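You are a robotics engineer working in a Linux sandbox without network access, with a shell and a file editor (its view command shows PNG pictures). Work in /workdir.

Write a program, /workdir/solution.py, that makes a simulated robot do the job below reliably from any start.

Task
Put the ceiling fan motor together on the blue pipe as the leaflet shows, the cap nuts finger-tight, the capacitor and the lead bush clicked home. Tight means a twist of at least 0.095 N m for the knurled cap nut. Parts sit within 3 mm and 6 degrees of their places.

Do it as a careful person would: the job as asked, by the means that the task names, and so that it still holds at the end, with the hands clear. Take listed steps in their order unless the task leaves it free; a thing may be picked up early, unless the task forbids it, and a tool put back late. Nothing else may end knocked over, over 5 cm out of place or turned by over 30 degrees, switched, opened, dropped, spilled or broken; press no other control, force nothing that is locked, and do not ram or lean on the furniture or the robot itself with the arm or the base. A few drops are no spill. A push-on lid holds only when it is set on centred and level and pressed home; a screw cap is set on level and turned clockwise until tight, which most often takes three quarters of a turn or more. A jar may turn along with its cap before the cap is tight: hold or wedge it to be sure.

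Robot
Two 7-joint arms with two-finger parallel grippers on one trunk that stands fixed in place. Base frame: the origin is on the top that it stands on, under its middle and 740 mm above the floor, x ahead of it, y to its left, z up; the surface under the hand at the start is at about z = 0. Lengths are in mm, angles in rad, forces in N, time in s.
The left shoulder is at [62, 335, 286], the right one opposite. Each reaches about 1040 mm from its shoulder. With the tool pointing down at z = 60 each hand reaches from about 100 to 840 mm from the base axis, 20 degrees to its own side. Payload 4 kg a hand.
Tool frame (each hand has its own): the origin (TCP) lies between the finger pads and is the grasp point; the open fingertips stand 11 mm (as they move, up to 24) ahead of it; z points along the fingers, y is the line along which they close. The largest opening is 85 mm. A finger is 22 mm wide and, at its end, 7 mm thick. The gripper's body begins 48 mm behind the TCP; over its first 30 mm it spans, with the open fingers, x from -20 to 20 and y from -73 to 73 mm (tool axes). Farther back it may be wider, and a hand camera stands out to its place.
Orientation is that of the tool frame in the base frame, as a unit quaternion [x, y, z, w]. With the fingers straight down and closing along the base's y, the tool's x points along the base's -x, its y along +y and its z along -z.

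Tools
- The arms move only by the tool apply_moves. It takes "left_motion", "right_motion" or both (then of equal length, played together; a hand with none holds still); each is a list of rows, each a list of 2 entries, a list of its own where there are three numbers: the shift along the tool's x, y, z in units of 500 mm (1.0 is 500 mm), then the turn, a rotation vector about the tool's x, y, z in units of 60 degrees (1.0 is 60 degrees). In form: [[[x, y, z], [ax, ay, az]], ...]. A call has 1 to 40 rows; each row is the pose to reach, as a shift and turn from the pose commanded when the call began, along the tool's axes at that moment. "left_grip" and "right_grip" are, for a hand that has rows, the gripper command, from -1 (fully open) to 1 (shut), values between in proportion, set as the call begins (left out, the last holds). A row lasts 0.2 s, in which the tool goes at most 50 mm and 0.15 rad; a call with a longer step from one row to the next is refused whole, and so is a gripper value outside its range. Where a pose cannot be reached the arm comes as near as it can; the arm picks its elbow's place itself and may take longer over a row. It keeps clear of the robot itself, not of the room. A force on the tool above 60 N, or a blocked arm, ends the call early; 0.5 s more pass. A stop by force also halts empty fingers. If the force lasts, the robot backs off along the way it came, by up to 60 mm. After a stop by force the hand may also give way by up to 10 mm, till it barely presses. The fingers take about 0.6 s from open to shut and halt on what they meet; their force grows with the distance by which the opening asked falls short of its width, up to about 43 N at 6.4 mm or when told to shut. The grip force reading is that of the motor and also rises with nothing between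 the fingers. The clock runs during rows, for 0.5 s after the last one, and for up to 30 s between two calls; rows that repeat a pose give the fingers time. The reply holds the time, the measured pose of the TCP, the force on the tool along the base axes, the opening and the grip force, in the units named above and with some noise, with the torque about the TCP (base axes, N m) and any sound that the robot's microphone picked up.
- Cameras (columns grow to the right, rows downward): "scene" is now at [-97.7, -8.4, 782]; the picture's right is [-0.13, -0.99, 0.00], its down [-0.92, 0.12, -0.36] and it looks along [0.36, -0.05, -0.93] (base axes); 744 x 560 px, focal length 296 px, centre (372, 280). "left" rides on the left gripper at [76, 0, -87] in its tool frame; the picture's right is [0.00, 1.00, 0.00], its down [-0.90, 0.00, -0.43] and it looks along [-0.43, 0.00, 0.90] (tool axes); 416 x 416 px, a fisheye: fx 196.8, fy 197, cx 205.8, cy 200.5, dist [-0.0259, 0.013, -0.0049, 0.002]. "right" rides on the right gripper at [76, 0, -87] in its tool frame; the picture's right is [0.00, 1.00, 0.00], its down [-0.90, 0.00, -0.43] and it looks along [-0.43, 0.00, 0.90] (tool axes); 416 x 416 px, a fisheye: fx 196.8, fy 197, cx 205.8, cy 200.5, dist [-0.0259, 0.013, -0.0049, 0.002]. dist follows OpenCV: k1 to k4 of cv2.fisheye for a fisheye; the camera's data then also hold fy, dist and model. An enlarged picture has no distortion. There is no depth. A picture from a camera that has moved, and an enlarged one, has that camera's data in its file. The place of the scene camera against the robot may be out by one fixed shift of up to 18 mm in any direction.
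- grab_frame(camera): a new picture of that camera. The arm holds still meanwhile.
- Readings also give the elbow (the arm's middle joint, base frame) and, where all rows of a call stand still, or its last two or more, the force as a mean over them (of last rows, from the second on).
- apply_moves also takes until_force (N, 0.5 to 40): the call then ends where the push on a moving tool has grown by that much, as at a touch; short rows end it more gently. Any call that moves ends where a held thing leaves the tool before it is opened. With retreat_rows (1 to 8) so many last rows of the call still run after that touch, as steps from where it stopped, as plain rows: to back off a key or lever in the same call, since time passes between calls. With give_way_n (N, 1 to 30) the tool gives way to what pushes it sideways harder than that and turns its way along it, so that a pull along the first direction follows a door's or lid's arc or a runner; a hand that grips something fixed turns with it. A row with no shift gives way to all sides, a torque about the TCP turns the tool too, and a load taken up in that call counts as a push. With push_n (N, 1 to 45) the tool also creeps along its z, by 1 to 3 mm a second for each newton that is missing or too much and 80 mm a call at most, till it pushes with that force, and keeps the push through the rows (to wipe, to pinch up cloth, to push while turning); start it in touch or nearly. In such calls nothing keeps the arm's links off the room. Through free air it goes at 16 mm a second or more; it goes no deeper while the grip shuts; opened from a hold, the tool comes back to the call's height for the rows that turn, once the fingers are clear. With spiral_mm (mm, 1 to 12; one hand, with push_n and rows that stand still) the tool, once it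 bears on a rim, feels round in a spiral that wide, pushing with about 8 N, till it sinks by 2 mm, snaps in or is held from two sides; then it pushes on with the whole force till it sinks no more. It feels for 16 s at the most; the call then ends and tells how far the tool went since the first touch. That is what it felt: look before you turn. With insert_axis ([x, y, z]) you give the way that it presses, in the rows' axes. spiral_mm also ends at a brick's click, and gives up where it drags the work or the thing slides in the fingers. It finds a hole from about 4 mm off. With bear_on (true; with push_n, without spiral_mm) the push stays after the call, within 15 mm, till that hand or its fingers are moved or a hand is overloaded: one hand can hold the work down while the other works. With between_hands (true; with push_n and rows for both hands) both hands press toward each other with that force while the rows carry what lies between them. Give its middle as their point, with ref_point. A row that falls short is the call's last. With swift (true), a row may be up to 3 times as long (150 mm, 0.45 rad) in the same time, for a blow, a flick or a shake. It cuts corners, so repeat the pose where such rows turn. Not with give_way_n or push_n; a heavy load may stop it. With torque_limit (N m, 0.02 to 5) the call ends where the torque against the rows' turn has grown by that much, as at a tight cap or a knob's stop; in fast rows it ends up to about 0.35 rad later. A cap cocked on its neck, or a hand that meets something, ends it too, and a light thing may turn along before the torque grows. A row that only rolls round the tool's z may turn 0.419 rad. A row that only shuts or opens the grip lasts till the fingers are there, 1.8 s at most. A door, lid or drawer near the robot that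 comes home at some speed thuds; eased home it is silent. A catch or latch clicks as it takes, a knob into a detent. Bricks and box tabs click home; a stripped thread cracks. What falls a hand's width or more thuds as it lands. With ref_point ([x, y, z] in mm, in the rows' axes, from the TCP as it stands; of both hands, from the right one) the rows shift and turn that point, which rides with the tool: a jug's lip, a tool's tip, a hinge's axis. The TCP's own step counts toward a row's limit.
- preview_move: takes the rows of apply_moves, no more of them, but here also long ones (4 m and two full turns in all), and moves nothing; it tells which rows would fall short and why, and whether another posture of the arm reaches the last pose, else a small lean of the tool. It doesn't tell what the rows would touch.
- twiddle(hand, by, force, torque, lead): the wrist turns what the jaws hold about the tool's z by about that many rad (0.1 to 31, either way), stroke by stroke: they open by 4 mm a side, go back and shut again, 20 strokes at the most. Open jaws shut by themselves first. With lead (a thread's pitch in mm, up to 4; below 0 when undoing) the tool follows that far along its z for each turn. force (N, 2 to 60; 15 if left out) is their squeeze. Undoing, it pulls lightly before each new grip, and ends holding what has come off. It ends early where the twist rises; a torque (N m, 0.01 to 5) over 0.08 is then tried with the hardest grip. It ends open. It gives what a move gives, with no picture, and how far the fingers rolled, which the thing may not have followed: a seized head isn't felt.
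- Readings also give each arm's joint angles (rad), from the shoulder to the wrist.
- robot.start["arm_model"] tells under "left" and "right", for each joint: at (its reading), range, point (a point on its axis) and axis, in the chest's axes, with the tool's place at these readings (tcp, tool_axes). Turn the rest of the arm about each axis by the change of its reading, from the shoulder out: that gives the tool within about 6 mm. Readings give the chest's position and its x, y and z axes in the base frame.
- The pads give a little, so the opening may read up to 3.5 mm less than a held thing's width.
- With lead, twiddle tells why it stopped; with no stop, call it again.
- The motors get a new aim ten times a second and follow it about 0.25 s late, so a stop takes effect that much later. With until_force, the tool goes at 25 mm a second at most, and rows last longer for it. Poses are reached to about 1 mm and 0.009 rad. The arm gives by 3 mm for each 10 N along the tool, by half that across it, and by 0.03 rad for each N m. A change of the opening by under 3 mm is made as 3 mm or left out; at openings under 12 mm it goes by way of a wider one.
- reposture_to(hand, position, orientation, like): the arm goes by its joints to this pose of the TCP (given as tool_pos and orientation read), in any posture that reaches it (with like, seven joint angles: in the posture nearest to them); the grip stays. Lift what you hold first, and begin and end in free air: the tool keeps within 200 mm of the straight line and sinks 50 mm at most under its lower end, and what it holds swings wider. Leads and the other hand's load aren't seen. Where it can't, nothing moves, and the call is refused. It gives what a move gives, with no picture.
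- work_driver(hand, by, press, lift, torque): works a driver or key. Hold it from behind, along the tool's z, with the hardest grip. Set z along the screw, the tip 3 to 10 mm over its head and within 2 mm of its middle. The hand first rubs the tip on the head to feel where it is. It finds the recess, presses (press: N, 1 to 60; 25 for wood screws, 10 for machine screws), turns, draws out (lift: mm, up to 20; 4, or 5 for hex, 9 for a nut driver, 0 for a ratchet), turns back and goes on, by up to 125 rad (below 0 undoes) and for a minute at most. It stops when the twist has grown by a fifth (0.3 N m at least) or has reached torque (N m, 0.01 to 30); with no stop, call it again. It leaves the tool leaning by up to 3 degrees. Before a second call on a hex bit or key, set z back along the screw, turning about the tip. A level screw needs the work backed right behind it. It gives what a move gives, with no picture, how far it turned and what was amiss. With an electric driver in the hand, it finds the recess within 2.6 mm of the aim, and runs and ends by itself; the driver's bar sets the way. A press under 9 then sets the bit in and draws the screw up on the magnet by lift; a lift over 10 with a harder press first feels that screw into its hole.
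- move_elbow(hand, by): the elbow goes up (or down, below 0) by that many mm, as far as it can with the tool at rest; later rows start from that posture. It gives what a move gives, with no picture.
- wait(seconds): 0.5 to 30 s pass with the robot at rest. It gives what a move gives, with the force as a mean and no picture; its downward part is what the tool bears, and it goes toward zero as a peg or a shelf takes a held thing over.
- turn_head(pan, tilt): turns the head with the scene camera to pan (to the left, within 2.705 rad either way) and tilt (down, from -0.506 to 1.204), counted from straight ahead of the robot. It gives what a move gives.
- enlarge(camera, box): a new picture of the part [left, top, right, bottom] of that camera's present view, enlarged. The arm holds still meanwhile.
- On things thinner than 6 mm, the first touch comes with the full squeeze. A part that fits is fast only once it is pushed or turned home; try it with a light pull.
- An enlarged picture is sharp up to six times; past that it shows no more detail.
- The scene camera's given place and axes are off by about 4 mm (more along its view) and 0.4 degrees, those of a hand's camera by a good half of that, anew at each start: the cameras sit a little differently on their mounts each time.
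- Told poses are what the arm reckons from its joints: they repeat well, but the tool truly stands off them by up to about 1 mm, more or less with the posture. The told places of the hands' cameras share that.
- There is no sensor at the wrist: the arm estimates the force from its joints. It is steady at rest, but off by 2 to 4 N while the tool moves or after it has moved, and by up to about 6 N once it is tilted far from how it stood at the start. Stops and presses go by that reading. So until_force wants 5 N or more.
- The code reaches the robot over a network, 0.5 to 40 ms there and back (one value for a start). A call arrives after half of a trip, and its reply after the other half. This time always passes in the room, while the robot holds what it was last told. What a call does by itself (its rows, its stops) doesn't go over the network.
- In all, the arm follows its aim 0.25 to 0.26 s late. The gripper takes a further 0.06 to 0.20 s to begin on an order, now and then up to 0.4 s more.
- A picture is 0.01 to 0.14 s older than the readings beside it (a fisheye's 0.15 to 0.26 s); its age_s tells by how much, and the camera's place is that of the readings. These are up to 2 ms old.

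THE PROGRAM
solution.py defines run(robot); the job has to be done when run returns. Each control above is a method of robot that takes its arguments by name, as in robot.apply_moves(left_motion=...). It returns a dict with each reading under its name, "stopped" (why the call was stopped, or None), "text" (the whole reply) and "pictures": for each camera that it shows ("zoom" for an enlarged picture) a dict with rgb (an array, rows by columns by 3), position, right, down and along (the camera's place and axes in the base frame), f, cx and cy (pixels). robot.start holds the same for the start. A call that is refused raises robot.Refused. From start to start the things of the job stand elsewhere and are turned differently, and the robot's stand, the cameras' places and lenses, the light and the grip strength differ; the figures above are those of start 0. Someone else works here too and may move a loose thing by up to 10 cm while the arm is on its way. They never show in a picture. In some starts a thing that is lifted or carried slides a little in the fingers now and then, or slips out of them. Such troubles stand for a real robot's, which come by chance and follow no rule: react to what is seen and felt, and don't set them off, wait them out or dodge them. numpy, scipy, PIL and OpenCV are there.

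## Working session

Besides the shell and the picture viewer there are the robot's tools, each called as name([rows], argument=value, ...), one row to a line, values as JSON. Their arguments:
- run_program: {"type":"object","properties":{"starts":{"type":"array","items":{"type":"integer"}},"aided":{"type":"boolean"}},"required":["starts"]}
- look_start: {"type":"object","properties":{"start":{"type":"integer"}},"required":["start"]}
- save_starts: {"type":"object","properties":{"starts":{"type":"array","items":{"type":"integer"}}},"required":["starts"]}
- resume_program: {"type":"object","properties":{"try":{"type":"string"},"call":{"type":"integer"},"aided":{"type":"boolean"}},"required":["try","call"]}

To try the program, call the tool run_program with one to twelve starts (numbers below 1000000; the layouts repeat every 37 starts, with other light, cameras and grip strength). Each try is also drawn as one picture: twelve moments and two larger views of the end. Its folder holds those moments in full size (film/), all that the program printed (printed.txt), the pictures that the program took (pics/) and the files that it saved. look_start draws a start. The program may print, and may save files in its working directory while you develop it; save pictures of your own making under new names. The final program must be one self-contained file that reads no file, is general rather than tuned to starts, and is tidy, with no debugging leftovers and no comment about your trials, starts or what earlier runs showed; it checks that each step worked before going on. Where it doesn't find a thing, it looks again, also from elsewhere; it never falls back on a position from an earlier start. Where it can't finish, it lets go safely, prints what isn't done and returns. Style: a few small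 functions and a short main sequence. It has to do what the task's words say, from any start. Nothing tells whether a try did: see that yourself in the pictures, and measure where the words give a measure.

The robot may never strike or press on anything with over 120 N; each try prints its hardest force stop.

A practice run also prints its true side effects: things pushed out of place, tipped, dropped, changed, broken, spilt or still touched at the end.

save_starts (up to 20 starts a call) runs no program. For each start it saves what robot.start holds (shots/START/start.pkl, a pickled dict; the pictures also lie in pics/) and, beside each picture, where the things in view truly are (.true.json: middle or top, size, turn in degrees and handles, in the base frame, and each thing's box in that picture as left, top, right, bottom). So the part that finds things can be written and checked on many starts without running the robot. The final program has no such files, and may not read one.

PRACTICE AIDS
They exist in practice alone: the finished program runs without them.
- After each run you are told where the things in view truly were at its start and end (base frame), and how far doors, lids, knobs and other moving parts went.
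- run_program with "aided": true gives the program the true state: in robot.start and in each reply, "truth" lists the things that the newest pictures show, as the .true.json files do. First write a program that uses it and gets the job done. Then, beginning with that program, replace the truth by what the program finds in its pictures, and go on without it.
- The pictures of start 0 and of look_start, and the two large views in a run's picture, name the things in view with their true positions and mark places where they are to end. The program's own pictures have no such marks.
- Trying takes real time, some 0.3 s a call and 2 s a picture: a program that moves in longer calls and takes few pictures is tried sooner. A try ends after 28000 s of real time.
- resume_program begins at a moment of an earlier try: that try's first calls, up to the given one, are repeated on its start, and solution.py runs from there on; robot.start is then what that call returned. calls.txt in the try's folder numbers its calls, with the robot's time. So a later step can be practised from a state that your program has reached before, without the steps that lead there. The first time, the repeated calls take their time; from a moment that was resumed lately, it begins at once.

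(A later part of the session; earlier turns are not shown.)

```bash
cd /workdir; cat src/a_geom* src/b_parts*; cat dev/hooks.py; cat build.sh
```

```text
"""Puts the ceiling fan motor together on the blue pipe, in the order of its leaflet.

Lengths are in mm and angles in rad. A pose is a 4 x 4 matrix in the base frame. The pose
of a part has its origin in the middle of the part's foot and its z along the part's axis.
"""
from contextlib import suppress
from dataclasses import dataclass, replace
from itertools import islice, product

import cv2
import numpy as np
from numpy.linalg import inv
from scipy.ndimage import gaussian_filter1d
from scipy.spatial.transform import Rotation

UP = np.array([0., 0., 1.])
FULL_TURN = tuple(np.arange(24) * np.pi / 12)


class Failed(Exception):
    """A move or a step did not work."""


class Missing(Failed):
    """No part was found that can be taken."""


class NoWay(Failed):
    """The robot has refused a move."""


# ---------------------------------------------------------------- poses

def shift(x=0., y=0., z=0.):
    return np.array([[1, 0, 0, x], [0, 1, 0, y], [0, 0, 1, z], [0, 0, 0, 1.]])


def turn(x=0., y=0., z=0.):
    pose = np.eye(4)
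    pose[:3, :3] = cv2.Rodrigues(np.array([x, y, z], float))[0]
    return pose


def at(pose):
    return pose[:3, 3]


def spin(pose):
    return Rotation.from_matrix(pose[:3, :3]).as_rotvec()


def heading(pose):
    return np.arctan2(pose[1, 0], pose[0, 0])


def downhill(pose):
    """The heading, in the pose's own frame, towards which it is tilted."""
    return np.arctan2(-pose[2, 1], -pose[2, 0])


def carry(pose, points):
    return np.asarray(points) @ pose[:3, :3].T + at(pose)


def length(vectors):
    return np.linalg.norm(vectors, axis=-1)


def unit(vectors):
    return vectors / length(vectors)[..., None]


def apart(a, b):
    """Distance between two poses, seen from above."""
    return length(at(a)[:2] - at(b)[:2])


def alike(a, b, distance, angle):
    return length(at(a) - at(b)) < distance and np.trace(a[:3, :3].T @ b[:3, :3]) > 1 + 2 * np.cos(angle)


def at_height(pose, z):
    return shift(z=z - pose[2, 3]) @ pose


def pointing(yaw, lean=0.):
    """Fingers down with the hand camera towards yaw; a positive lean raises the camera."""
    return turn(z=yaw) @ turn(y=-lean) @ np.diag([1., -1, -1, 1])


def ring(radius, x=0., count=16):
    angles = np.arange(count) * 2 * np.pi / count
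    return np.column_stack([x + radius * np.cos(angles), radius * np.sin(angles)])


def disc(radius):
    return np.vstack([ring(radius, count=10), ring(radius / 2, count=5)])


def patch(xs, ys):
    return np.array(list(product(xs, ys)), float)


def raised(points, z):
    return np.column_stack([points, np.full(len(points), z)])


# ---------------------------------------------------------------- the things on the table

@dataclass
class Kind:
    """What a thing looks like, what room it takes and how it is held."""
    solids: tuple             # upright tubes: x, y, inner radius, outer radius, bottom, top
    level: float              # height of the marks
    marks: tuple = ()         # (colour, points seen from above), the first round; '-red' is any but red
    yaws: tuple = (0.,)       # headings that look different
    least: float = .5         # how well the marks must agree
    edges: tuple = ()
    mouth: tuple = ()         # an edge that is not seen when it is upside down
    width: float = 0.         # between the pads
    grip: float = 2.          # height of the fingertips over the foot
    sides: tuple = FULL_TURN  # where the hand camera may be
    leans: tuple = (0, .17, -.17, .35, -.35, .52, -.52, .75, -.75)
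    lean: float = .55         # how far the hand may lean against the axis while fitting it

    @property
    def radius(self):
        return max(np.hypot(x, y) + outer for x, y, _, outer, _, _ in self.solids)

    @property
    def height(self):
        return max(solid[-1] for solid in self.solids)


def rod(radius, top, x=0., y=0., bottom=0.):
    return x, y, -1e3, radius, bottom, top


def edge(contrast, *profile, xy=(0, 0)):
    """The outline of a turned shape, a profile of (radius, height); a radius below 0 is a hole's."""
    return np.array(contrast), np.array(profile, float), np.array([*xy, 0.])


LIGHT, RED, BRASS, BLUE, STEEL = np.array([[.6, .6, .6], [.8, -.8, 0], [.4, .4, -.8], [-.6, 0, .6], [0, .5, .8]])
PIPE = np.array([-.8, .3, .5])
STUDS = 53.4 * np.array([(1, 1), (-1, -1), (1, -1), (-1, 1)])
STUD_ENDS = tuple(edge(STEEL, (2.4, 59.5), (3, 58.9), (3, 52), xy=xy) for xy in STUDS)
ON_PIPE = 38.    # height of the housing's foot
RIDGE, LEDGE = 15., 8.    # heights of the washers' rail
CUP = 31.5       # from the shaft to the cup of the clip
HALF_TURN = tuple(np.arange(36) * np.pi / 36)

LEAFLET = Kind(
    (rod(100, 0),), 10, yaws=tuple(np.radians(a + b) for a in range(0, 360, 90) for b in range(-15, 16, 3)),
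    marks=(('neutral', disc(8)), ('neutral', patch((-6, 4), range(-195, 196, 15))),
           ('table', patch((-22,), range(-195, 196, 15))), ('table', patch((-10, 0), (-240, 240)))))
KINDS = {
    'pipe': Kind(
        ((0, 0, 59.5, 69.5, 0, 48.5), *(rod(14, 4, x) for x in (-82, 82))), 48.5,
        edges=(edge(PIPE, (69.5, 0), (69.5, 48.5)), edge(-LIGHT, (59.5, 48.5)), edge(-PIPE, (-59.5, 0), (-59.5, 48.5)))),
    'housing': Kind(
        (rod(69, 6), (0, 0, 56.5, 69, 0, 45), (0, 0, 56.5, 83, 32, 45), *(rod(3, 60, *xy, 45) for xy in STUDS)), 45,
        least=.3, width=42, grip=7, leans=(0,),
        marks=(('ruddy', ring(75, count=32)), ('grey', ring(61, count=32)), ('-ruddy', ring(61)), ('-ruddy', ring(92))),
        edges=(edge(RED, (83, 45)), edge(-RED, (66.2, 45)), edge(LIGHT, (21.05, 12)))),
    'cover': Kind(
        (rod(83, 3.6), rod(63, 11), rod(23, 24)), 3, width=45, grip=13,
        marks=(('ruddy', np.vstack([ring(79, count=32), ring(58)])), ('-ruddy', ring(88, count=32)), ('-copper', ring(46))),
        edges=(edge(RED, (83, 0), (83, 3.5)), edge(LIGHT, (22.5, 24)),
               *(edge(-RED, (-3.6, 0), (-3.6, 3.5), xy=xy) for xy in STUDS))),
    'stator': Kind(
        (rod(56, 40), rod(7, 118)), 36, width=12, grip=74,
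        edges=(edge(-LIGHT, (3.4, 118)), edge(LIGHT, (11.15, 37)))),
    'leaning stator': Kind(
        (rod(56, 60), rod(35, 122)), 36, least=.42, width=12, grip=74,
        marks=(('warm', np.vstack([ring(46, count=32), ring(31)])), ('-warm', disc(18)), ('-warm', ring(66)))),
    'rail': Kind(
        tuple(rod(24, 11, x) for x in range(-60, 61, 30)), 6, yaws=HALF_TURN,
        marks=(('warm', disc(10)), ('warm', patch(range(-72, 73, 12), (-16, 16))),
               ('-warm', patch(range(-72, 73, 12), (-29, 29))), ('-warm', patch((-90, 90), (-10, 0, 10))))),
    'rest': Kind(
        (rod(35, 25),), 25,
        marks=(('wood', ring(29)), ('wood', ring(25)), ('wood', ring(18)), ('table', ring(48)))),
    'clip': Kind(
        (rod(11, 16), rod(17, 16, CUP)), 16, yaws=tuple(np.arange(48) * np.pi / 24), width=21, grip=3,
        marks=(('white', ring(8.5)), ('white', ring(15, CUP)), ('-white', disc(3)),
               ('-white', np.vstack([ring(15)[3:-2], ring(21, CUP)[np.r_[-5:6]]]))),
        edges=(edge(LIGHT, (10.5, 16)), edge(-LIGHT, (6.3, 16)), edge(LIGHT, (16.7, 16), xy=(CUP, 0))),
        mouth=edge(-LIGHT, (14, 16), xy=(CUP, 0)), sides=tuple(np.radians((-20, 0, 20, 160, 180, 200)))),
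    'lying capacitor': Kind(
        tuple(rod(15, 27, x) for x in (-13, 0, 13)), 17, yaws=HALF_TURN, width=27, grip=4, sides=(0, np.pi),
        marks=(('grey', disc(9)), ('white', patch(range(-20, 21, 5), (-4, 4))),
               ('grey', patch(range(-20, 21, 5), (-9, 9))), ('table', patch(range(-20, 21, 5), (-19, 19))),
               ('-white', patch((-29, 29), (-8, 0, 8))))),
    'blue bearing': Kind(
        (rod(17.5, 11),), 11, least=.35, width=35,
        marks=(('bluer', ring(12.5)), ('lighter', ring(16)), ('lighter', ring(9)), ('-bluer', ring(7)), ('-lighter', ring(20))),
        edges=(edge(-BLUE, (10.4, 11)), edge(BLUE, (14.7, 11)))),
    'black bearing': Kind(
        (rod(16, 10),), 10, least=.35, width=32, grip=4,
        marks=(('lighter', ring(14.4)), ('lighter', ring(7.5)), ('-bluer', ring(12)),
               *(('-lighter', ring(radius)) for radius in (4, 11, 18))),
        edges=(edge(LIGHT, (8.8, 10)), edge(-LIGHT, (13.2, 10)))),
    'capacitor': Kind(
        (rod(13.5, 48),), 48, width=27, grip=26, lean=.1,
        marks=(('white', ring(12.5)), ('neutral', disc(9)), ('-white', disc(9)), ('-neutral', ring(19)),
               ('table', ring(40))),
        edges=(edge(-LIGHT, (11.4, 48)),)),
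    'spacer': Kind(
        (rod(11, 9),), 9, least=.6, width=22,
        marks=(('yellower', ring(9.6)), ('-yellower', disc(2)), *((other, ring(18)) for other in ('-yellower', '-warm', '-white'))),
        edges=(edge(BRASS, (11, 0), (11, 9)), edge(-LIGHT, (8.2, 9)))),
    'bush': Kind(
        (rod(10, 14),), 7, least=.8, width=20, grip=3, lean=.1,
        marks=(('dark', disc(8)), ('-dark', ring(18)), ('-neutral', ring(21))),
        edges=(edge(-LIGHT, (10, 0), (10, 13), (9, 14)), edge(-LIGHT, (3, 14))), mouth=edge(-LIGHT, (3, 14))),
    'nut': Kind(
        (rod(7, 15),), 7, least=.6, width=13.5, grip=3.5, lean=.1,
        marks=(('brass', disc(5)), ('-brass', ring(14))),
        edges=(edge(BRASS, (6.9, 0), (6.9, 8), (6.7, 10), (5.9, 12.2), (4.5, 13.8), (2.4, 14.8), (0, 15)),)),
    'washer': Kind(
        (rod(7, 3),), 18, width=14, grip=.5, lean=.8,
        marks=(('red', ring(5.2)), ('-red', ring(11))),
        edges=(edge(RED, (7.1, 0), (7.1, 3)), edge(-RED, (-3.3, 0), (-3.3, 3)))),
}
KINDS['upturned clip'] = replace(KINDS['clip'], marks=(), grip=1, sides=(0,), leans=(1.13, 1.))
KINDS['upturned bush'] = replace(KINDS['bush'], marks=(), grip=1, leans=(1.13, 1.),
                                 edges=(edge(-LIGHT, (10, 1), (10, 14)), edge(-LIGHT, (6.4, 14))))
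HOUSING_ON_PIPE = replace(KINDS['housing'], level=ON_PIPE + KINDS['housing'].level, least=.5)


@dataclass(eq=False)
class Thing:
    name: str
    pose: np.ndarray
    score: float = 1.          # 0 once it was not there when it was to be taken
    suspected: bool = False    # it only seems to lie on another thing, or was seen better elsewhere

    @property
    def kind(self):
        return KINDS[self.name]

    @property
    def part(self):
        """Its name, however it lies."""
        attitude, _, name = self.name.partition(' ')
        return name if attitude in ('lying', 'leaning', 'upturned') else self.name

    def stands_for(self, old):
        """Whether this is a new sight of an old thing."""
        distance = apart(self.pose, old.pose)
        if self.part == old.part:
            return distance < old.kind.radius + 15
        return distance < 8 and 'rail' not in (self.name, old.name)

    def solids(self):
        """Its tubes in the base frame."""
        tubes = np.array(self.kind.solids, float)
        middles = carry(self.pose, raised(tubes[:, :2], 0))
        return np.column_stack([middles[:, :2], tubes[:, 2:4], tubes[:, 4:] + self.pose[2, 3]])

    def bottom(self):
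        return min(carry(self.pose, raised(ring(outer, x), z))[:, 2].min() for x, _, _, outer, *ends in self.kind.solids for z in ends)

    def rims(self):
        """Points round it and under it."""
        rims = [raised(ring(outer, x, 12), min(top, 30)) for x, _, _, outer, _, top in self.kind.solids]
        return carry(self.pose, np.vstack([*rims, np.zeros(3)]))




# ================= development hooks
import pickle, sys, time, traceback
np.set_printoptions(precision=1, suppress=True, linewidth=200)
_LOG = open('log.txt', 'w'); _FITS = []; _S = {'n': 0, 't': 0, 'truth': []}
def _log(*a): print('%4d %6.0f' % (_S['n'], _S['t']), *a, file=_LOG, flush=True)
def _p(pose): return '[%.1f %.1f %.1f | tilt %.1f yaw %.1f]' % (*at(pose), np.degrees(np.arccos(min(1, abs(pose[2, 2])))), np.degrees(heading(pose)))
class _Robot:
    def __init__(s, r): s.r = r; s.Refused = r.Refused; s.start = r.start
    def __getattr__(s, name):
        def f(**k):
            try: rep = getattr(s.r, name)(**k)
            except s.Refused as e: _log('   REFUSED', name, e, np.array(k.get('position', 0)), np.array(k.get('like', 0))); raise
            _S['n'] += 1; _S['t'] = rep.get('time', _S['t'])
            for v in (rep.get('pictures') or {}).values(): v['id'] = _S['n']
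            side = k.get('hand') or next((a for a in ('left', 'right') if a + '_motion' in k), None)
            extra = {a: (round(b, 2) if isinstance(b, float) else b) for a, b in k.items() if a in ('until_force', 'spiral_mm', 'left_grip', 'right_grip', 'by', 'camera')}
            if side and side + '_tool_pos' in rep:
                _log('    .', name[:5], side[0], extra or '', np.array(rep[side + '_tool_pos']), 'F', np.array(rep[side + '_ft_force']), 'gap', rep[side + '_finger_gap'], 'gf', rep[side + '_gripper_force'], rep['stopped'] or '', ('HEARD' + rep['text'].partition('heard:')[2][:40].split('\n')[0]) if 'heard:' in rep['text'] else '')
            else: _log('    .', name[:5], extra or '', rep['text'][:150] if name == 'preview_move' and 'short' in rep['text'] else '')
            if rep.get('truth') and rep.get('pictures'): _S['truth'] = rep['truth']
            return rep
        return f
def _near(pose):
    T = [t for t in _S['truth'] if 'centre' in t]
    if not T: return ''
    t = min(T, key=lambda t: length(np.array(t['centre']) - at(pose) - (0, 0, t['size'][2] / 2)))
    return 'TRUTH %s %s foot %s tilt %s yaw %s' % (t['name'][-12:], t['centre'], t['foot_top_z'][0], t['tilt'], t['yaw'])
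_fit = fit
def fit(model, spread, reach):
    x, q = _fit(model, spread, reach); who = sys._getframe(1).f_code.co_name
    if who == 'refine': who = sys._getframe(2).f_code.co_name
    if who == 'sought': who = sys._getframe(3).f_code.co_name
    a, b = model(0 * x), model(x)
    strip = lambda v: {k: w for k, w in v.items() if k != 'rgb'}
    _FITS.append(dict(who=who, q=q, x=x, step=_S.get('step'), before=[(strip(v), p, e) for v, p, e in a], after=[(strip(v), p, e) for v, p, e in b]))
    pickle.dump(_FITS, open('fits.pkl', 'wb'))
    _log('  fit', who, 'q %.2f' % q, 'x', ' '.join('%.2f' % v if s > .15 else '%.3f' % v for v, s in zip(x, spread)), _p(b[0][1]), _near(b[0][1]))
    return x, q
def _trace(cls, name, show=None):
    old = getattr(cls, name)
    def new(self, *a):
        if not show: _log(name, *(getattr(x, 'name', None) or getattr(x, 'side', None) or (x[0] if isinstance(x, np.ndarray) else '') for x in a))
        if name == 'handle': _S['step'] = a[0].name
        r = old(self, *a)
        if show: _log(name, show(self, r, *a))
        return r
    setattr(cls, name, new)
for _n in "search", "handle", "look_into", 'survey', 'set_down', 'put', 'confirm', 'calibrate', 'empty_pipe': _trace(Fitter, _n)
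_trace(Bench, 'set_site', lambda b, r, *a: _p(b.site))
_trace(Bench, 'update', lambda b, r, *a: '; '.join('%s %.0f,%.0f %d' % (t.name, *at(t.pose)[:2], 100 * t.score) for t in b.loose))
_trace(Fitter, 'prepare', lambda f, r: (_p(f.bench.housing.pose), f.head_error, [a.lens_error * (1, 1, 1, 1e3, 1e3, 1e3) for a in f.arms]))
_trace(Fitter, 'sight', lambda f, g, *a: '%s %s %s tool %s' % (g.arm.side, g.part.name, _p(g.part.pose), _p(g.pose)))
_TRUE = {'black bearing': 'black-sealed', 'blue bearing': 'blue-sealed', 'stator': 'fan stator', 'spacer': 'spacer', 'cover': 'cover', 'washer': 'washer', 'nut': 'cap nut', 'clip': 'clip', 'capacitor': 'running', 'bush': 'bush', 'housing': 'housing'}
def _same(thing):
    T = [t for t in _S['truth'] if 'centre' in t and _TRUE[thing.part] in t['name'] and not t['name'].endswith(('rest', 'rail'))]
    mid = carry(thing.pose, (19 * (thing.name == 'clip'), 0, thing.kind.height / 2))
    t = min(T, key=lambda t: length(np.array(t['centre']) - mid), default=None)
    return (length(np.array(t['centre']) - mid), 'TRUE %s foot %s tilt %s' % (t['centre'], t['foot_top_z'][0], t['tilt'])) if t else (-1, 'not listed')
_tumbled = tumbled
def tumbled(views, thing):
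    pose = _tumbled(views, thing); _log('  tumbled', thing.name, _p(thing.pose), '->', _p(pose), 'axis', pose[:3, 2] * 100, '%.1f %s' % _same(Thing(thing.name, pose))); return pose
_is_seated = is_seated
def is_seated(arm, thing):
    ok = _is_seated(arm, thing); d, text = _same(thing)
    _log('  seated', thing.name, ok, '%.1f' % d, text, 'DISAGREES' * int(d >= 0 and ok != (d < 4)))
    return ok
_print = print
def print(*a, **k):
    _print(*a, **k)
    if 'file' not in k:
        _log('TROUBLE', *a); _S['troubles'] = _S.get('troubles', 0) + 1
        if _S['troubles'] > CAP: raise _Enough()
class _Enough(BaseException): pass
if FAST:
    for _s in STEPS:
        if _s.finish == 'screw': _s.home = 95.3
    def screw(arm, step, site): arm.call('twiddle', hand=arm.side, by=3, force=15, torque=.15, lead=.8)
if UPTO is not None: STEPS = STEPS[:UPTO]
_STATES = {}; _install = Fitter.install
def _save(f, step):
    b = f.bench; T = lambda ts: [(t.name, t.pose, t.score) for t in ts]
    if step in STEPS:
        _STATES[STEPS.index(step)] = dict(call=_S['n'], bench={k: v for k, v in vars(b).items() if k not in ('loose', 'fixed', 'housing')}, loose=T(b.loose), fixed=T(b.fixed),
            head=f.head_error, arms=[(a.lens_error, a.parked) for a in f.arms])
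        pickle.dump(_STATES, open('states.pkl', 'wb'))
def _restore(f):
    import base64, zlib
    st = pickle.loads(zlib.decompress(base64.b64decode(STATE))); b = f.bench = Bench.__new__(Bench); vars(b).update(st['bench'])
    b.loose, b.fixed = ([Thing(*t) for t in st[k]] for k in ('loose', 'fixed')); b.housing = b.fixed[1]; f.head_error = st['head']
    for a, (e, p) in zip(f.arms, st['arms']): a.lens_error, a.parked = e, p
def install(f, step): _save(f, step); return _install(f, step)
Fitter.install = install
if STATE:
    Fitter.prepare = _restore; Fitter.take_stock = lambda f: None; STEPS = STEPS[FROM:]
_run = run
def run(robot):
    try: _run(_Robot(robot))
    except _Enough: _log('CAP')
    except Exception: _log(traceback.format_exc()); raise
    _log('END')
#!/bin/bash
# build.sh final | dev | fast  [steps to do] [cap on troubles] [run to resume] [step to resume at] [extra hook file]
cd /workdir
cat src/*.py | sed -e :a -e '/^\n*$/{$d;N;ba' -e '}' > solution.py
if [ "$1" != final ]; then (echo; echo "FAST, UPTO, CAP = $([ "$1" = fast ] && echo True || echo False), ${2:-None}, ${3:-10}"
  if [ -n "$4" ] && [ "$4" != - ]; then python3 -c "
import pickle,base64,zlib,sys
st=pickle.load(open('runs/$4/states.pkl','rb'))[$5]; print('resume at call',st['call'],file=sys.stderr)
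print('FROM, STATE = $5,',repr(base64.b64encode(zlib.compress(pickle.dumps(st))).decode()))"; else echo "STATE = None"; fi
  cat dev/hooks.py $6) >> solution.py; fi
python3 -m py_compile solution.py && wc -l solution.py
```

```bash
cd /workdir; cat /tmp/L; cat /tmp/c1.py; ls dev; for s in 74 84 89; do echo == $s; grep -n "handle capacitor\|handle bush\|handle clip" runs/030_start$s/log.txt; done
```

```text
#!/bin/bash
# L run_start from to [width]
awk -v a=$2 -v b=$3 '$1>=a && $1<=b' /workdir/runs/$1/log.txt | grep -v -E '\. enlar|\. previ *$| update |turn_|grab_' | sed 's/; the commanded pose.*one//; s/ 0\.000//g; s/ -0\.000//g; s/^ *\([0-9]*\) *[0-9]* */\1 /; s/ gf [0-9.]*//' | cut -c1-${4:-190}
import re,glob,numpy as np
V=lambda s:np.array([float(x) for x in s.split()])
rows=[]
for f in sorted(glob.glob('/workdir/runs/02[2-9]*/log.txt')+glob.glob('/workdir/runs/03*/log.txt')):
    L=open(f).read().split('\n')
    for i,l in enumerate(L):
        if re.search(r' put (left|right) capacitor',l):
            out=[]; yaw=site=None; T=''; P=[]
            for m in L[i+1:i+60]:
                if 'confirm' in m or 'TROUBLE' in m: out.append(m.split(None,2)[2][:7]); break
                if 'until_force' in m or 'spiral' in m:
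                    z=re.findall(r'\[([^\]]*)\]',m); out.append('%s z%s%s'%(re.findall(r"(?:until_force|spiral_mm)': ([\d.]+)",m)[0]+'s'*('spiral' in m),z[0].split()[2],' SNAP'*('snap' in m))); P.append(V(z[0]))
                if 'fit measure' in m and yaw is None: yaw=float(re.findall(r'yaw (-?[\d.]+)\]',m)[0])
                if 'fit misplacement' in m and site is None:
                    site=float(re.findall(r'yaw (-?[\d.]+)\]',m)[0]); T=re.findall(r'tilt \d+ yaw',m)[-1][:7] if 'clip' in m else ''
            if site is None: site=float(re.findall(r'yaw (-?[\d.]+)\]',[m for m in L[:i] if 'set_site' in m][-1])[0])
            Rz=np.radians(site); Rm=np.array([[np.cos(Rz),np.sin(Rz)],[-np.sin(Rz),np.cos(Rz)]]); rows.append((abs((yaw-site+90)%180-90),'%4.0f'%((yaw-site+180)%360-180),f.split('/')[3],T,' | '.join(out),'drift',(Rm@(P[-1]-P[0])[:2]).round(1) if P else '')); break
for r in sorted(rows): print('%3.0f'%r[0],*r[1:])
base0.py
base1.py
base2.py
cases.py
exp_all.py
exp_head.py
exp_lib.py
exp_nut2.py
exp_probe.py
exp_wash.py
fake.py
holds.py
hooks.py
inject.py
lib.py
looks.py
mont.py
ortho.py
util.py
vis1.py
== 74
1096: 739   1987 handle clip
1177: 789   2093 handle capacitor
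1278: 856   2217 handle bush
== 84
851: 577   1631 handle clip
900: 604   1678 handle capacitor
1052: 694   1837 handle bush
== 89
841: 545   1608 handle clip
890: 572   1654 handle capacitor
1013: 644   1807 handle bush
```

```bash
cd /workdir; cat src/c_vision*
```

```text
# ---------------------------------------------------------------- seeing

def project(view, points):
    rays = np.asarray(points, float) - view['position']
    x, y, z = rays @ view['right'], rays @ view['down'], rays @ view['along']
    scale = 1 / np.maximum(z, 1e-3)
    if view.get('model') == 'fisheye':
        angle = np.arctan2(np.hypot(x, y), z)
        scale = angle * np.polyval([*view['dist'][::-1], 1], angle ** 2) / (np.hypot(x, y) + 1e-9)
    return np.stack([view['cx'] + view['f'] * x * scale, view['cy'] + view['f'] * y * scale], -1)


def carried_view(pose, view):
    axes = {name: pose[:3, :3] @ view[name] for name in ('right', 'down', 'along')}
    return dict(view, position=carry(pose, view['position']), **axes)


def corrected(view, error):
    """The view with its camera shifted and turned by six numbers, in the camera's own axes."""
    axes = np.array([view['right'], view['down'], view['along']])
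    right, down, along = turn(*error[3:])[:3, :3] @ axes
    return dict(view, position=view['position'] + error[:3] @ axes, right=right, down=down, along=along)


def colours_at(view, pixels):
    """Logarithms of red, green and blue at a two-dimensional array of pixels; nan off the picture."""
    pixels = np.clip(pixels - .5, -9, 9999).astype(np.float32)
    return cv2.remap(np.log(view['rgb'].astype(np.float32) + 4), pixels[..., 0], pixels[..., 1],
                     cv2.INTER_LINEAR, borderValue=(np.nan,) * 3)


HUES = {'table': [(-.2, -.24), (-.13, -.33)], 'neutral': [(0, -.08), (-.05, .08)], 'brown': [(.33, -.19)],
        'wood': [(.27, -.52)], 'brass': [(.22, -.95), (0, -.7), (.05, -1.1)], 'copper': [(.58, -.75)],
        'red': [(.74, -.27)], 'blue': [(-.3, .45)], 'pipe': [(-.75, .2)]}


def sort_colours(image):
    """A mask (0 to 255) for each colour; hue and brightness are judged against the green of the table."""
    seen = ~np.isnan(image).any(-1)
    image = np.nan_to_num(image)
    hue = image[..., ::2] - image[..., 1:2]
    green = seen & (length(hue - np.float32(HUES['table'][0])) < .12)
    if green.sum() > 500:
        hue += HUES['table'][0] - np.median(hue[green], 0) + (.02, 0)
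    nearest, least = np.zeros(seen.shape, np.uint8), np.full(seen.shape, np.inf, np.float32)
    for i, hues in enumerate(HUES.values()):
        for red, blue in hues:
            distance = (hue[..., 0] - red) ** 2 + .36 * (hue[..., 1] - blue) ** 2
            nearest[distance < least], least = i, np.minimum(distance, least)
    masks = {name: seen & (nearest == i) for i, name in enumerate(HUES)}
    table = masks['table'].astype(np.float32)
    total, weight = (cv2.blur(cv2.blur(x, (61, 61)), (61, 61)) for x in (image[..., 1] * table, table))
    usual = (image[..., 1] * table).sum() / (table.sum() + 1)
    bright = image[..., 1] - (total + .01 * usual) / (weight + .01)
    masks['dark'] = (masks['neutral'] | masks['table']) & (bright < -.45)
    masks['table'] &= abs(bright) < .45
    masks['grey'] = masks['neutral'] & (bright > -.35)
    masks['white'] = masks['neutral'] & ((bright > .3) | (image[..., 1] > np.log(245)))
    masks['warm'] = masks['copper'] | masks['brown'] | masks['wood'] | masks['red']
    red, green, blue = np.moveaxis(cv2.GaussianBlur(image, (0, 0), .6) - cv2.GaussianBlur(image, (0, 0), 3), -1, 0)
    glaring = (image[..., 1] > np.log(215)) & (green > .08)
    masks.update(seen=seen, ruddy=hue[..., 0] > .06, lighter=green > .03, bluer=blue - red > .06,
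                 yellower=(green - blue > .06) | glaring)
    return {name: cv2.GaussianBlur(mask * np.uint8(255), (0, 0), .7) for name, mask in masks.items()}


class Plan:
    """The table seen from straight above, a pixel to the millimetre, sorted into colours."""
    LEVEL = 10.

    def __init__(self, views, low, high):
        self.eye, self.low = views[0]['position'], np.round(low)
        axes = (np.arange(a, b, dtype=np.float32) for a, b in zip(self.low, high))
        self.xy = np.stack(np.meshgrid(*axes, indexing='ij'), -1)
        image = np.full((*self.xy.shape[:2], 3), np.nan, np.float32)
        for view, row in product(views, range(3, len(image) - 3, 200)):
            strip = np.s_[row:min(row + 200, len(image) - 3), 3:-3]
            colours = colours_at(view, project(view, np.insert(self.xy[strip], 2, self.LEVEL, -1)))
            image[strip] = np.where(np.isnan(image[strip]), colours, image[strip])
        self.masks = sort_colours(image)

    def index(self, offsets):
        """How far these steps in x and y lead in a flattened mask."""
        return np.round(offsets).astype(int) @ (self.xy.shape[1], 1)

    def share(self, colour, places, points):
        """How much of these points round each place has this colour."""
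        mask, index = self.masks[colour.lstrip('-')], self.index(places - self.low)
        share = sum(mask.take(index + offset, mode='clip').astype(np.float32) for offset in self.index(points)) / 255 / len(points)
        return 1 - share if colour[0] == '-' else share

    def mostly(self, colour, size, share):
        """A mask of the places with more than this share of the colour in a square round them."""
        return cv2.blur(self.masks[colour], (size, size)) > 255 * share

    def clearance(self, places):
        """How far each place is from all that is not bare table."""
        distances = cv2.distanceTransform(self.mostly('table', 7, .5).astype(np.uint8), cv2.DIST_L2, 3)
        return distances.take(self.index(places - self.low), mode='clip')

    def slide(self, xy, level, new_level):
        """Where the line of sight through xy at one height is at another."""
        return self.eye[:2] + (xy - self.eye[:2]) * (self.eye[2] - new_level) / (self.eye[2] - level)

    def share_at(self, colour, thing, points):
        places = self.slide(carry(thing.pose, raised(points, 0))[:, :2], thing.kind.level, self.LEVEL)
        return self.share(colour, np.clip(places, self.xy[0, 0], self.xy[-1, -1]), np.zeros((1, 2))).mean()

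    def bare(self, thing):
        return self.share_at('table', thing, disc(thing.kind.radius))

    def covered(self, places):
        """Whether the table is out of sight at each of these places."""
        places = np.clip(self.slide(places, 0, self.LEVEL), self.xy[0, 0], self.xy[-1, -1])
        return self.share('table', places, disc(6)) < .6

    def takes_in(self, thing):
        return self.share_at('seen', thing, ring(thing.kind.radius + 4)) > .9

    def table(self):
        """The lowest and highest x and y of the table top."""
        _, labels, stats, _ = cv2.connectedComponentsWithStats(self.mostly('table', 9, .7).astype(np.uint8))
        points = self.xy[labels == 1 + np.argmax(stats[1:, cv2.CC_STAT_AREA])]
        return self.slide(np.percentile(points, (.2, 99.8), axis=0), self.LEVEL, 0)

    def find(self, kind, around=80):
        """(score, pose) of the places that show the marks of this kind and some table around them, the best first."""
        scale = (self.eye[2] - self.LEVEL) / (self.eye[2] - kind.level)
        (colour, points), step = kind.marks[0], 1 + int(kind.radius // 50)
        size = int(2 * abs(points).max()) + 5
        near = self.mostly(colour, size, .06) & self.mostly('table', size + around, .1)
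        spots, found = self.xy[::step, ::step][near[::step, ::step]], []
        first = self.share(colour, spots, points * scale)
        for yaw in kind.yaws:
            xy, score = spots[first > kind.least], first[first > kind.least]
            for colour, points in kind.marks[1:]:
                score = score * self.share(colour, xy, points @ turn(z=yaw)[:2, :2].T * scale)
                xy, score = xy[score > kind.least], score[score > kind.least]
            found.append(np.column_stack([score, xy, np.full(len(xy), yaw)]))
        found, results = np.vstack(found), []
        while len(found):
            best = found[np.argmax(found[:, 0])]
            same = length(found[:, 1:3] - best[1:3]) < 2 * kind.radius
            top = found[same & (found[:, 0] > .93 * best[0]) & (abs(found[:, 3] - best[3]) < .3)].mean(0)
            results.append((best[0], shift(*self.slide(top[1:3], self.LEVEL, kind.level)) @ turn(z=top[3])))
            found = found[~same]
        return results


def likeliest(views, poses, contrast, inside, outside):
    """Of many poses of a thing, the one at which its points inside stand out most evenly from those outside."""
    poses = np.array(poses)

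    def shades(view, points):
        placed = points @ poses[:, :3, :3].transpose(0, 2, 1) + poses[:, None, :3, 3]
        return colours_at(view, project(view, placed)) @ contrast

    pairs = [(shades(view, inside), shades(view, outside)) for view in views]
    clearness = np.min([(a.mean(1) - b.mean(1)) / (a.std(1) + b.std(1) + .2) for a, b in pairs], 0)
    return poses[np.argmax(np.nan_to_num(clearness, nan=-9))]


def turned_to_studs(views, pose, contrast, height):
    """The pose turned by up to 45 degrees, so that the places of the studs show this contrast."""
    inside, outside = (raised((STUDS[:, None] + points).reshape(-1, 2), height) for points in (disc(2), ring(5.5)))
    return likeliest(views, [pose @ turn(z=yaw) for yaw in np.arange(-.79, .79, .008)], contrast, inside, outside)


def tilted_stator(views, pose):
    """The stator's pose from two views: first the middle of its windings, then the bore of its shaft."""
    def tilts(pose, height, reach):
        return [pose @ shift(z=height) @ turn(x, y) @ shift(z=-height) for x, y in patch(*[np.arange(-reach, reach, .012)] * 2)]

    windings = RED, *(raised(np.vstack([ring(r, count=24) for r in radii]), 36) for radii in ((31, 43, 49), (21, 62)))
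    bore = -LIGHT, raised(disc(2.5), 118), raised(ring(4.6), 118)
    pose = likeliest(views, [shift(x, y, 3) @ pose for x, y in product(range(-24, 25), repeat=2)], *windings)
    pose = likeliest(views, [likeliest(views, tilts(pose, 36, .6) @ shift(z=z), *bore) for z in range(-6, 9, 2)], *bore)
    return likeliest(views, tilts(pose, 118, .12), *windings)


def clearness(views, poses, edges, margin):
    """How plainly (up to 1) the views show these edges at each of many poses, judged this many mm to either side."""
    shares, axes = [], poses[:, None, :3, 2]
    for view, (contrast, profile, middle) in product(views, edges):
        middles = poses[:, :3, :3] @ middle + poses[:, :3, 3]
        sight = unit(middles - view['position'])
        right = unit(np.cross(view['down'], sight))
        normals = ring(1, count=24) @ np.stack([right, np.cross(sight, right)], 1)
        rise = (normals * axes).sum(-1, keepdims=True)
        out = normals - rise * axes
        outmost = abs(profile[np.argmax(length(out)[..., None] * abs(profile[:, 0]) + rise * profile[:, 1], -1)])
        corners = middles[:, None] + outmost[..., :1] * unit(out) + outmost[..., 1:] * axes
        sides = np.roll(corners, 1, 1) - corners
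        points, normals = np.hstack([corners + .25 * sides, corners + .75 * sides]), np.hstack([normals, np.roll(normals, 1, 1)])
        inside, outside = (colours_at(view, project(view, points + way * margin * normals)) @ contrast for way in (-1, 1))
        weights = np.tile(length(np.cross(sides, sight[:, None])), 2)
        shares.append(np.average(np.tanh(4 * np.nan_to_num(inside - outside)), 1, weights))
    return np.average(shares, 0, [abs(profile[0, 0]) for _, profile, _ in edges] * len(views))


def tumbled(views, thing):
    """The pose of a part that may lean or lie on its side near its supposed place.

    Two level guesses and eight others are each improved by random steps that get ever smaller."""
    kind, random, count = thing.kind, np.random.default_rng(0), 100
    middle, radius, tall = shift(z=kind.height / 2), kind.solids[0][3], kind.height > kind.radius
    leans = np.vstack([np.zeros((2, 2)), ring(np.pi / 2 if tall else .5, count=8)])
    poses = np.array([thing.pose @ middle @ turn(*lean) for lean in leans])
    for scale in np.geomspace(1, .03, 16):
        poses, (shifts, turns) = np.repeat(poses, count, 0), random.normal(0, scale, (2, count * len(leans), 3))
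        shifts[::count] = turns[::count] = turns[:None if tall else 2 * count, :2] = 0
        poses[:, :3, :3] = Rotation.from_rotvec(.3 * turns).as_matrix() @ poses[:, :3, :3]
        poses[:, :3, 3] += shifts * (kind.radius / 4 + 2)
        feet = poses @ inv(middle)
        scores = clearness(views, feet, kind.edges, max(.3, scale * radius / 5))
        scores[feet[:, 2, 3] - radius * length(poses[:, :2, 2]) < -4] = -1
        best = np.argmax(scores.reshape(-1, count), 1) + np.arange(0, len(poses), count)
        poses, scores = poses[best], scores[best]
    best = np.argmax(scores * np.where(leans.any(1), 1, 1.1 if tall else 1.22))
    pose = poses[best] @ inv(middle)
    if best < 2 and abs(pose[2, 3] - thing.pose[2, 3]) < 3.5:
        return shift(*at(pose)[:2], thing.pose[2, 3]) @ turn(z=heading(pose if len(kind.yaws) > 1 else thing.pose))
    return pose


POINTS = 60


def outline(view, pose, edges):
    """Points of these edges as the view sees them, with their tangents and contrasts."""
    out = raised(ring(1, count=POINTS), 0) @ pose[:3, :3].T
    along, points = np.cross(pose[:3, 2], out), []
    for _, profile, middle in edges:
        radius, height = profile.T
        stack = carry(pose, middle) + abs(radius)[:, None, None] * out + height[:, None, None] * pose[:3, 2]
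        across = np.cross(along, view['position'] - stack.mean(0))
        points.append(stack[np.argmax((stack * across).sum(-1) * np.sign(radius[0]), 0), np.arange(POINTS)])
    return np.vstack(points), np.tile(along, (len(edges), 1)), np.repeat([e[0] for e in edges], POINTS, 0)


def find_edges(view, pose, edges, reach):
    """Where the picture shows each outline point, within reach mm: pixels, normals, found or not.

    The normals are scaled to the error that is expected: a pixel or 0.2 mm."""
    points, tangents, contrasts = outline(view, pose, edges)
    pixels, scale = project(view, points), view['f'] / length(points.mean(0) - view['position'])
    along = unit(project(view, points + .1 * tangents) - pixels)
    normals, span = along[:, ::-1] * (-1, 1), max(2, reach * scale)
    steps = np.arange(-span - 2, span + 2.1, .5)
    lines = pixels[:, None] + normals[:, None] * steps[:, None]
    profile = np.mean([colours_at(view, lines + k * along[:, None]) for k in (-1.5, 0, 1.5)], 0)
    fall = -np.nan_to_num(gaussian_filter1d((profile * contrasts[:, None]).sum(-1), 2, axis=1, order=1))
    peak = 4 + np.argmax(fall[:, 4:-4], 1)
    before, top, after = (fall[np.arange(len(peak)), peak + k] for k in (-1, 0, 1))
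    offset = steps[peak] + np.clip(.25 * (before - after) / np.minimum(before - 2 * top + after, -1e-9), -.5, .5)
    found = (top >= before) & (top >= after) & (top > .015)
    return pixels + normals * offset[:, None], normals / max(1, .2 * scale), found


def fit(model, spread, reach):
    """Fits model(x), a list of (view, pose, edges), to the pictures; x is expected within spread of 0.

    Each edge may also look a little too wide or narrow. Returns x and the share of the outline confirmed."""
    spread, x = np.array(spread, float), np.zeros(len(spread))
    for span in reach * np.array([1, .7, .4, .2, .15, .15]):
        pixels, normals, found = map(np.concatenate, zip(*(find_edges(*m, span) for m in model(x * spread))))

        def miss(x):
            drawn = np.vstack([project(m[0], outline(*m)[0]) for m in model(x * spread)])
            return ((drawn - pixels) * normals).sum(1)

        left, widths = miss(x), .7 * np.repeat(np.eye(len(found) // POINTS), POINTS, 0)
        slopes = np.column_stack([(miss(x + 1e-3 * d) - left) / 1e-3 for d in np.eye(len(x))] + [widths])
        prior, step = np.pad(x, (0, widths.shape[1])), np.zeros(slopes.shape[1])
        for scale in np.geomspace(2 * max(np.median(abs(left)), 1), 1, 8):
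            weight = .2 * found / (1 + ((left + slopes @ step) / scale) ** 2) ** 2
            step = np.linalg.solve(slopes.T @ (weight[:, None] * slopes) + np.eye(len(step)), -slopes.T @ (weight * left) - prior)
        x = x + step[:len(x)]
    return x * spread, np.mean(found & (abs(left + slopes @ step) < 1))


def refine(views, pose, edges, spread, reach=3.):
    """The pose, shifted and turned about its own axes until its edges lie on those in the views, and how well."""
    def moved(x):
        return shift(*x[:3]) @ pose @ turn(*x[3:])

    x, quality = fit(lambda x: [(view, moved(x), edges) for view in views], spread, reach)
    return moved(x), quality


def sought(view, pose, edges, spread, radius, enough):
    """The best of the fits begun at the pose and this far round it, and how good it is."""
    best = pose, 0
    for xy in np.vstack([(0, 0), ring(radius, count=6)])[:7 if radius else 1]:
        found = refine([view], shift(*xy) @ pose, edges, spread)
        if found[1] > best[1] + .05:
            best = found
        if best[1] > enough:
            break
    return best


def locate(view, part):
    """The pose of a part in a close view, which may show it a few millimetres off, or None."""
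    tilt, stator = .02 * (part.pose[2, 2] < .999), part.name == 'stator'
    spread = {'stator': (1, 1, 1, .015, .015, 0), 'housing': (1, 1, 1, .01, .01, 0)}.get(part.name, (2, 2, .1, tilt, tilt, .03))
    pose, quality = sought(view, part.pose, part.kind.edges, spread, 0 if stator else 4.5, .85)
    if quality < (.55 if stator else .3) or (part.name == 'capacitor' and tilt and not shows_dark_end(view, pose)):
        return None
    return pose


def shows_dark_end(view, pose):
    shades = colours_at(view, project(view, carry(pose, raised(disc(8), 48))[None]))
    return np.median(shades[..., 1]) < np.log(np.median(view['rgb'][..., 1]) + 4) - .5
```

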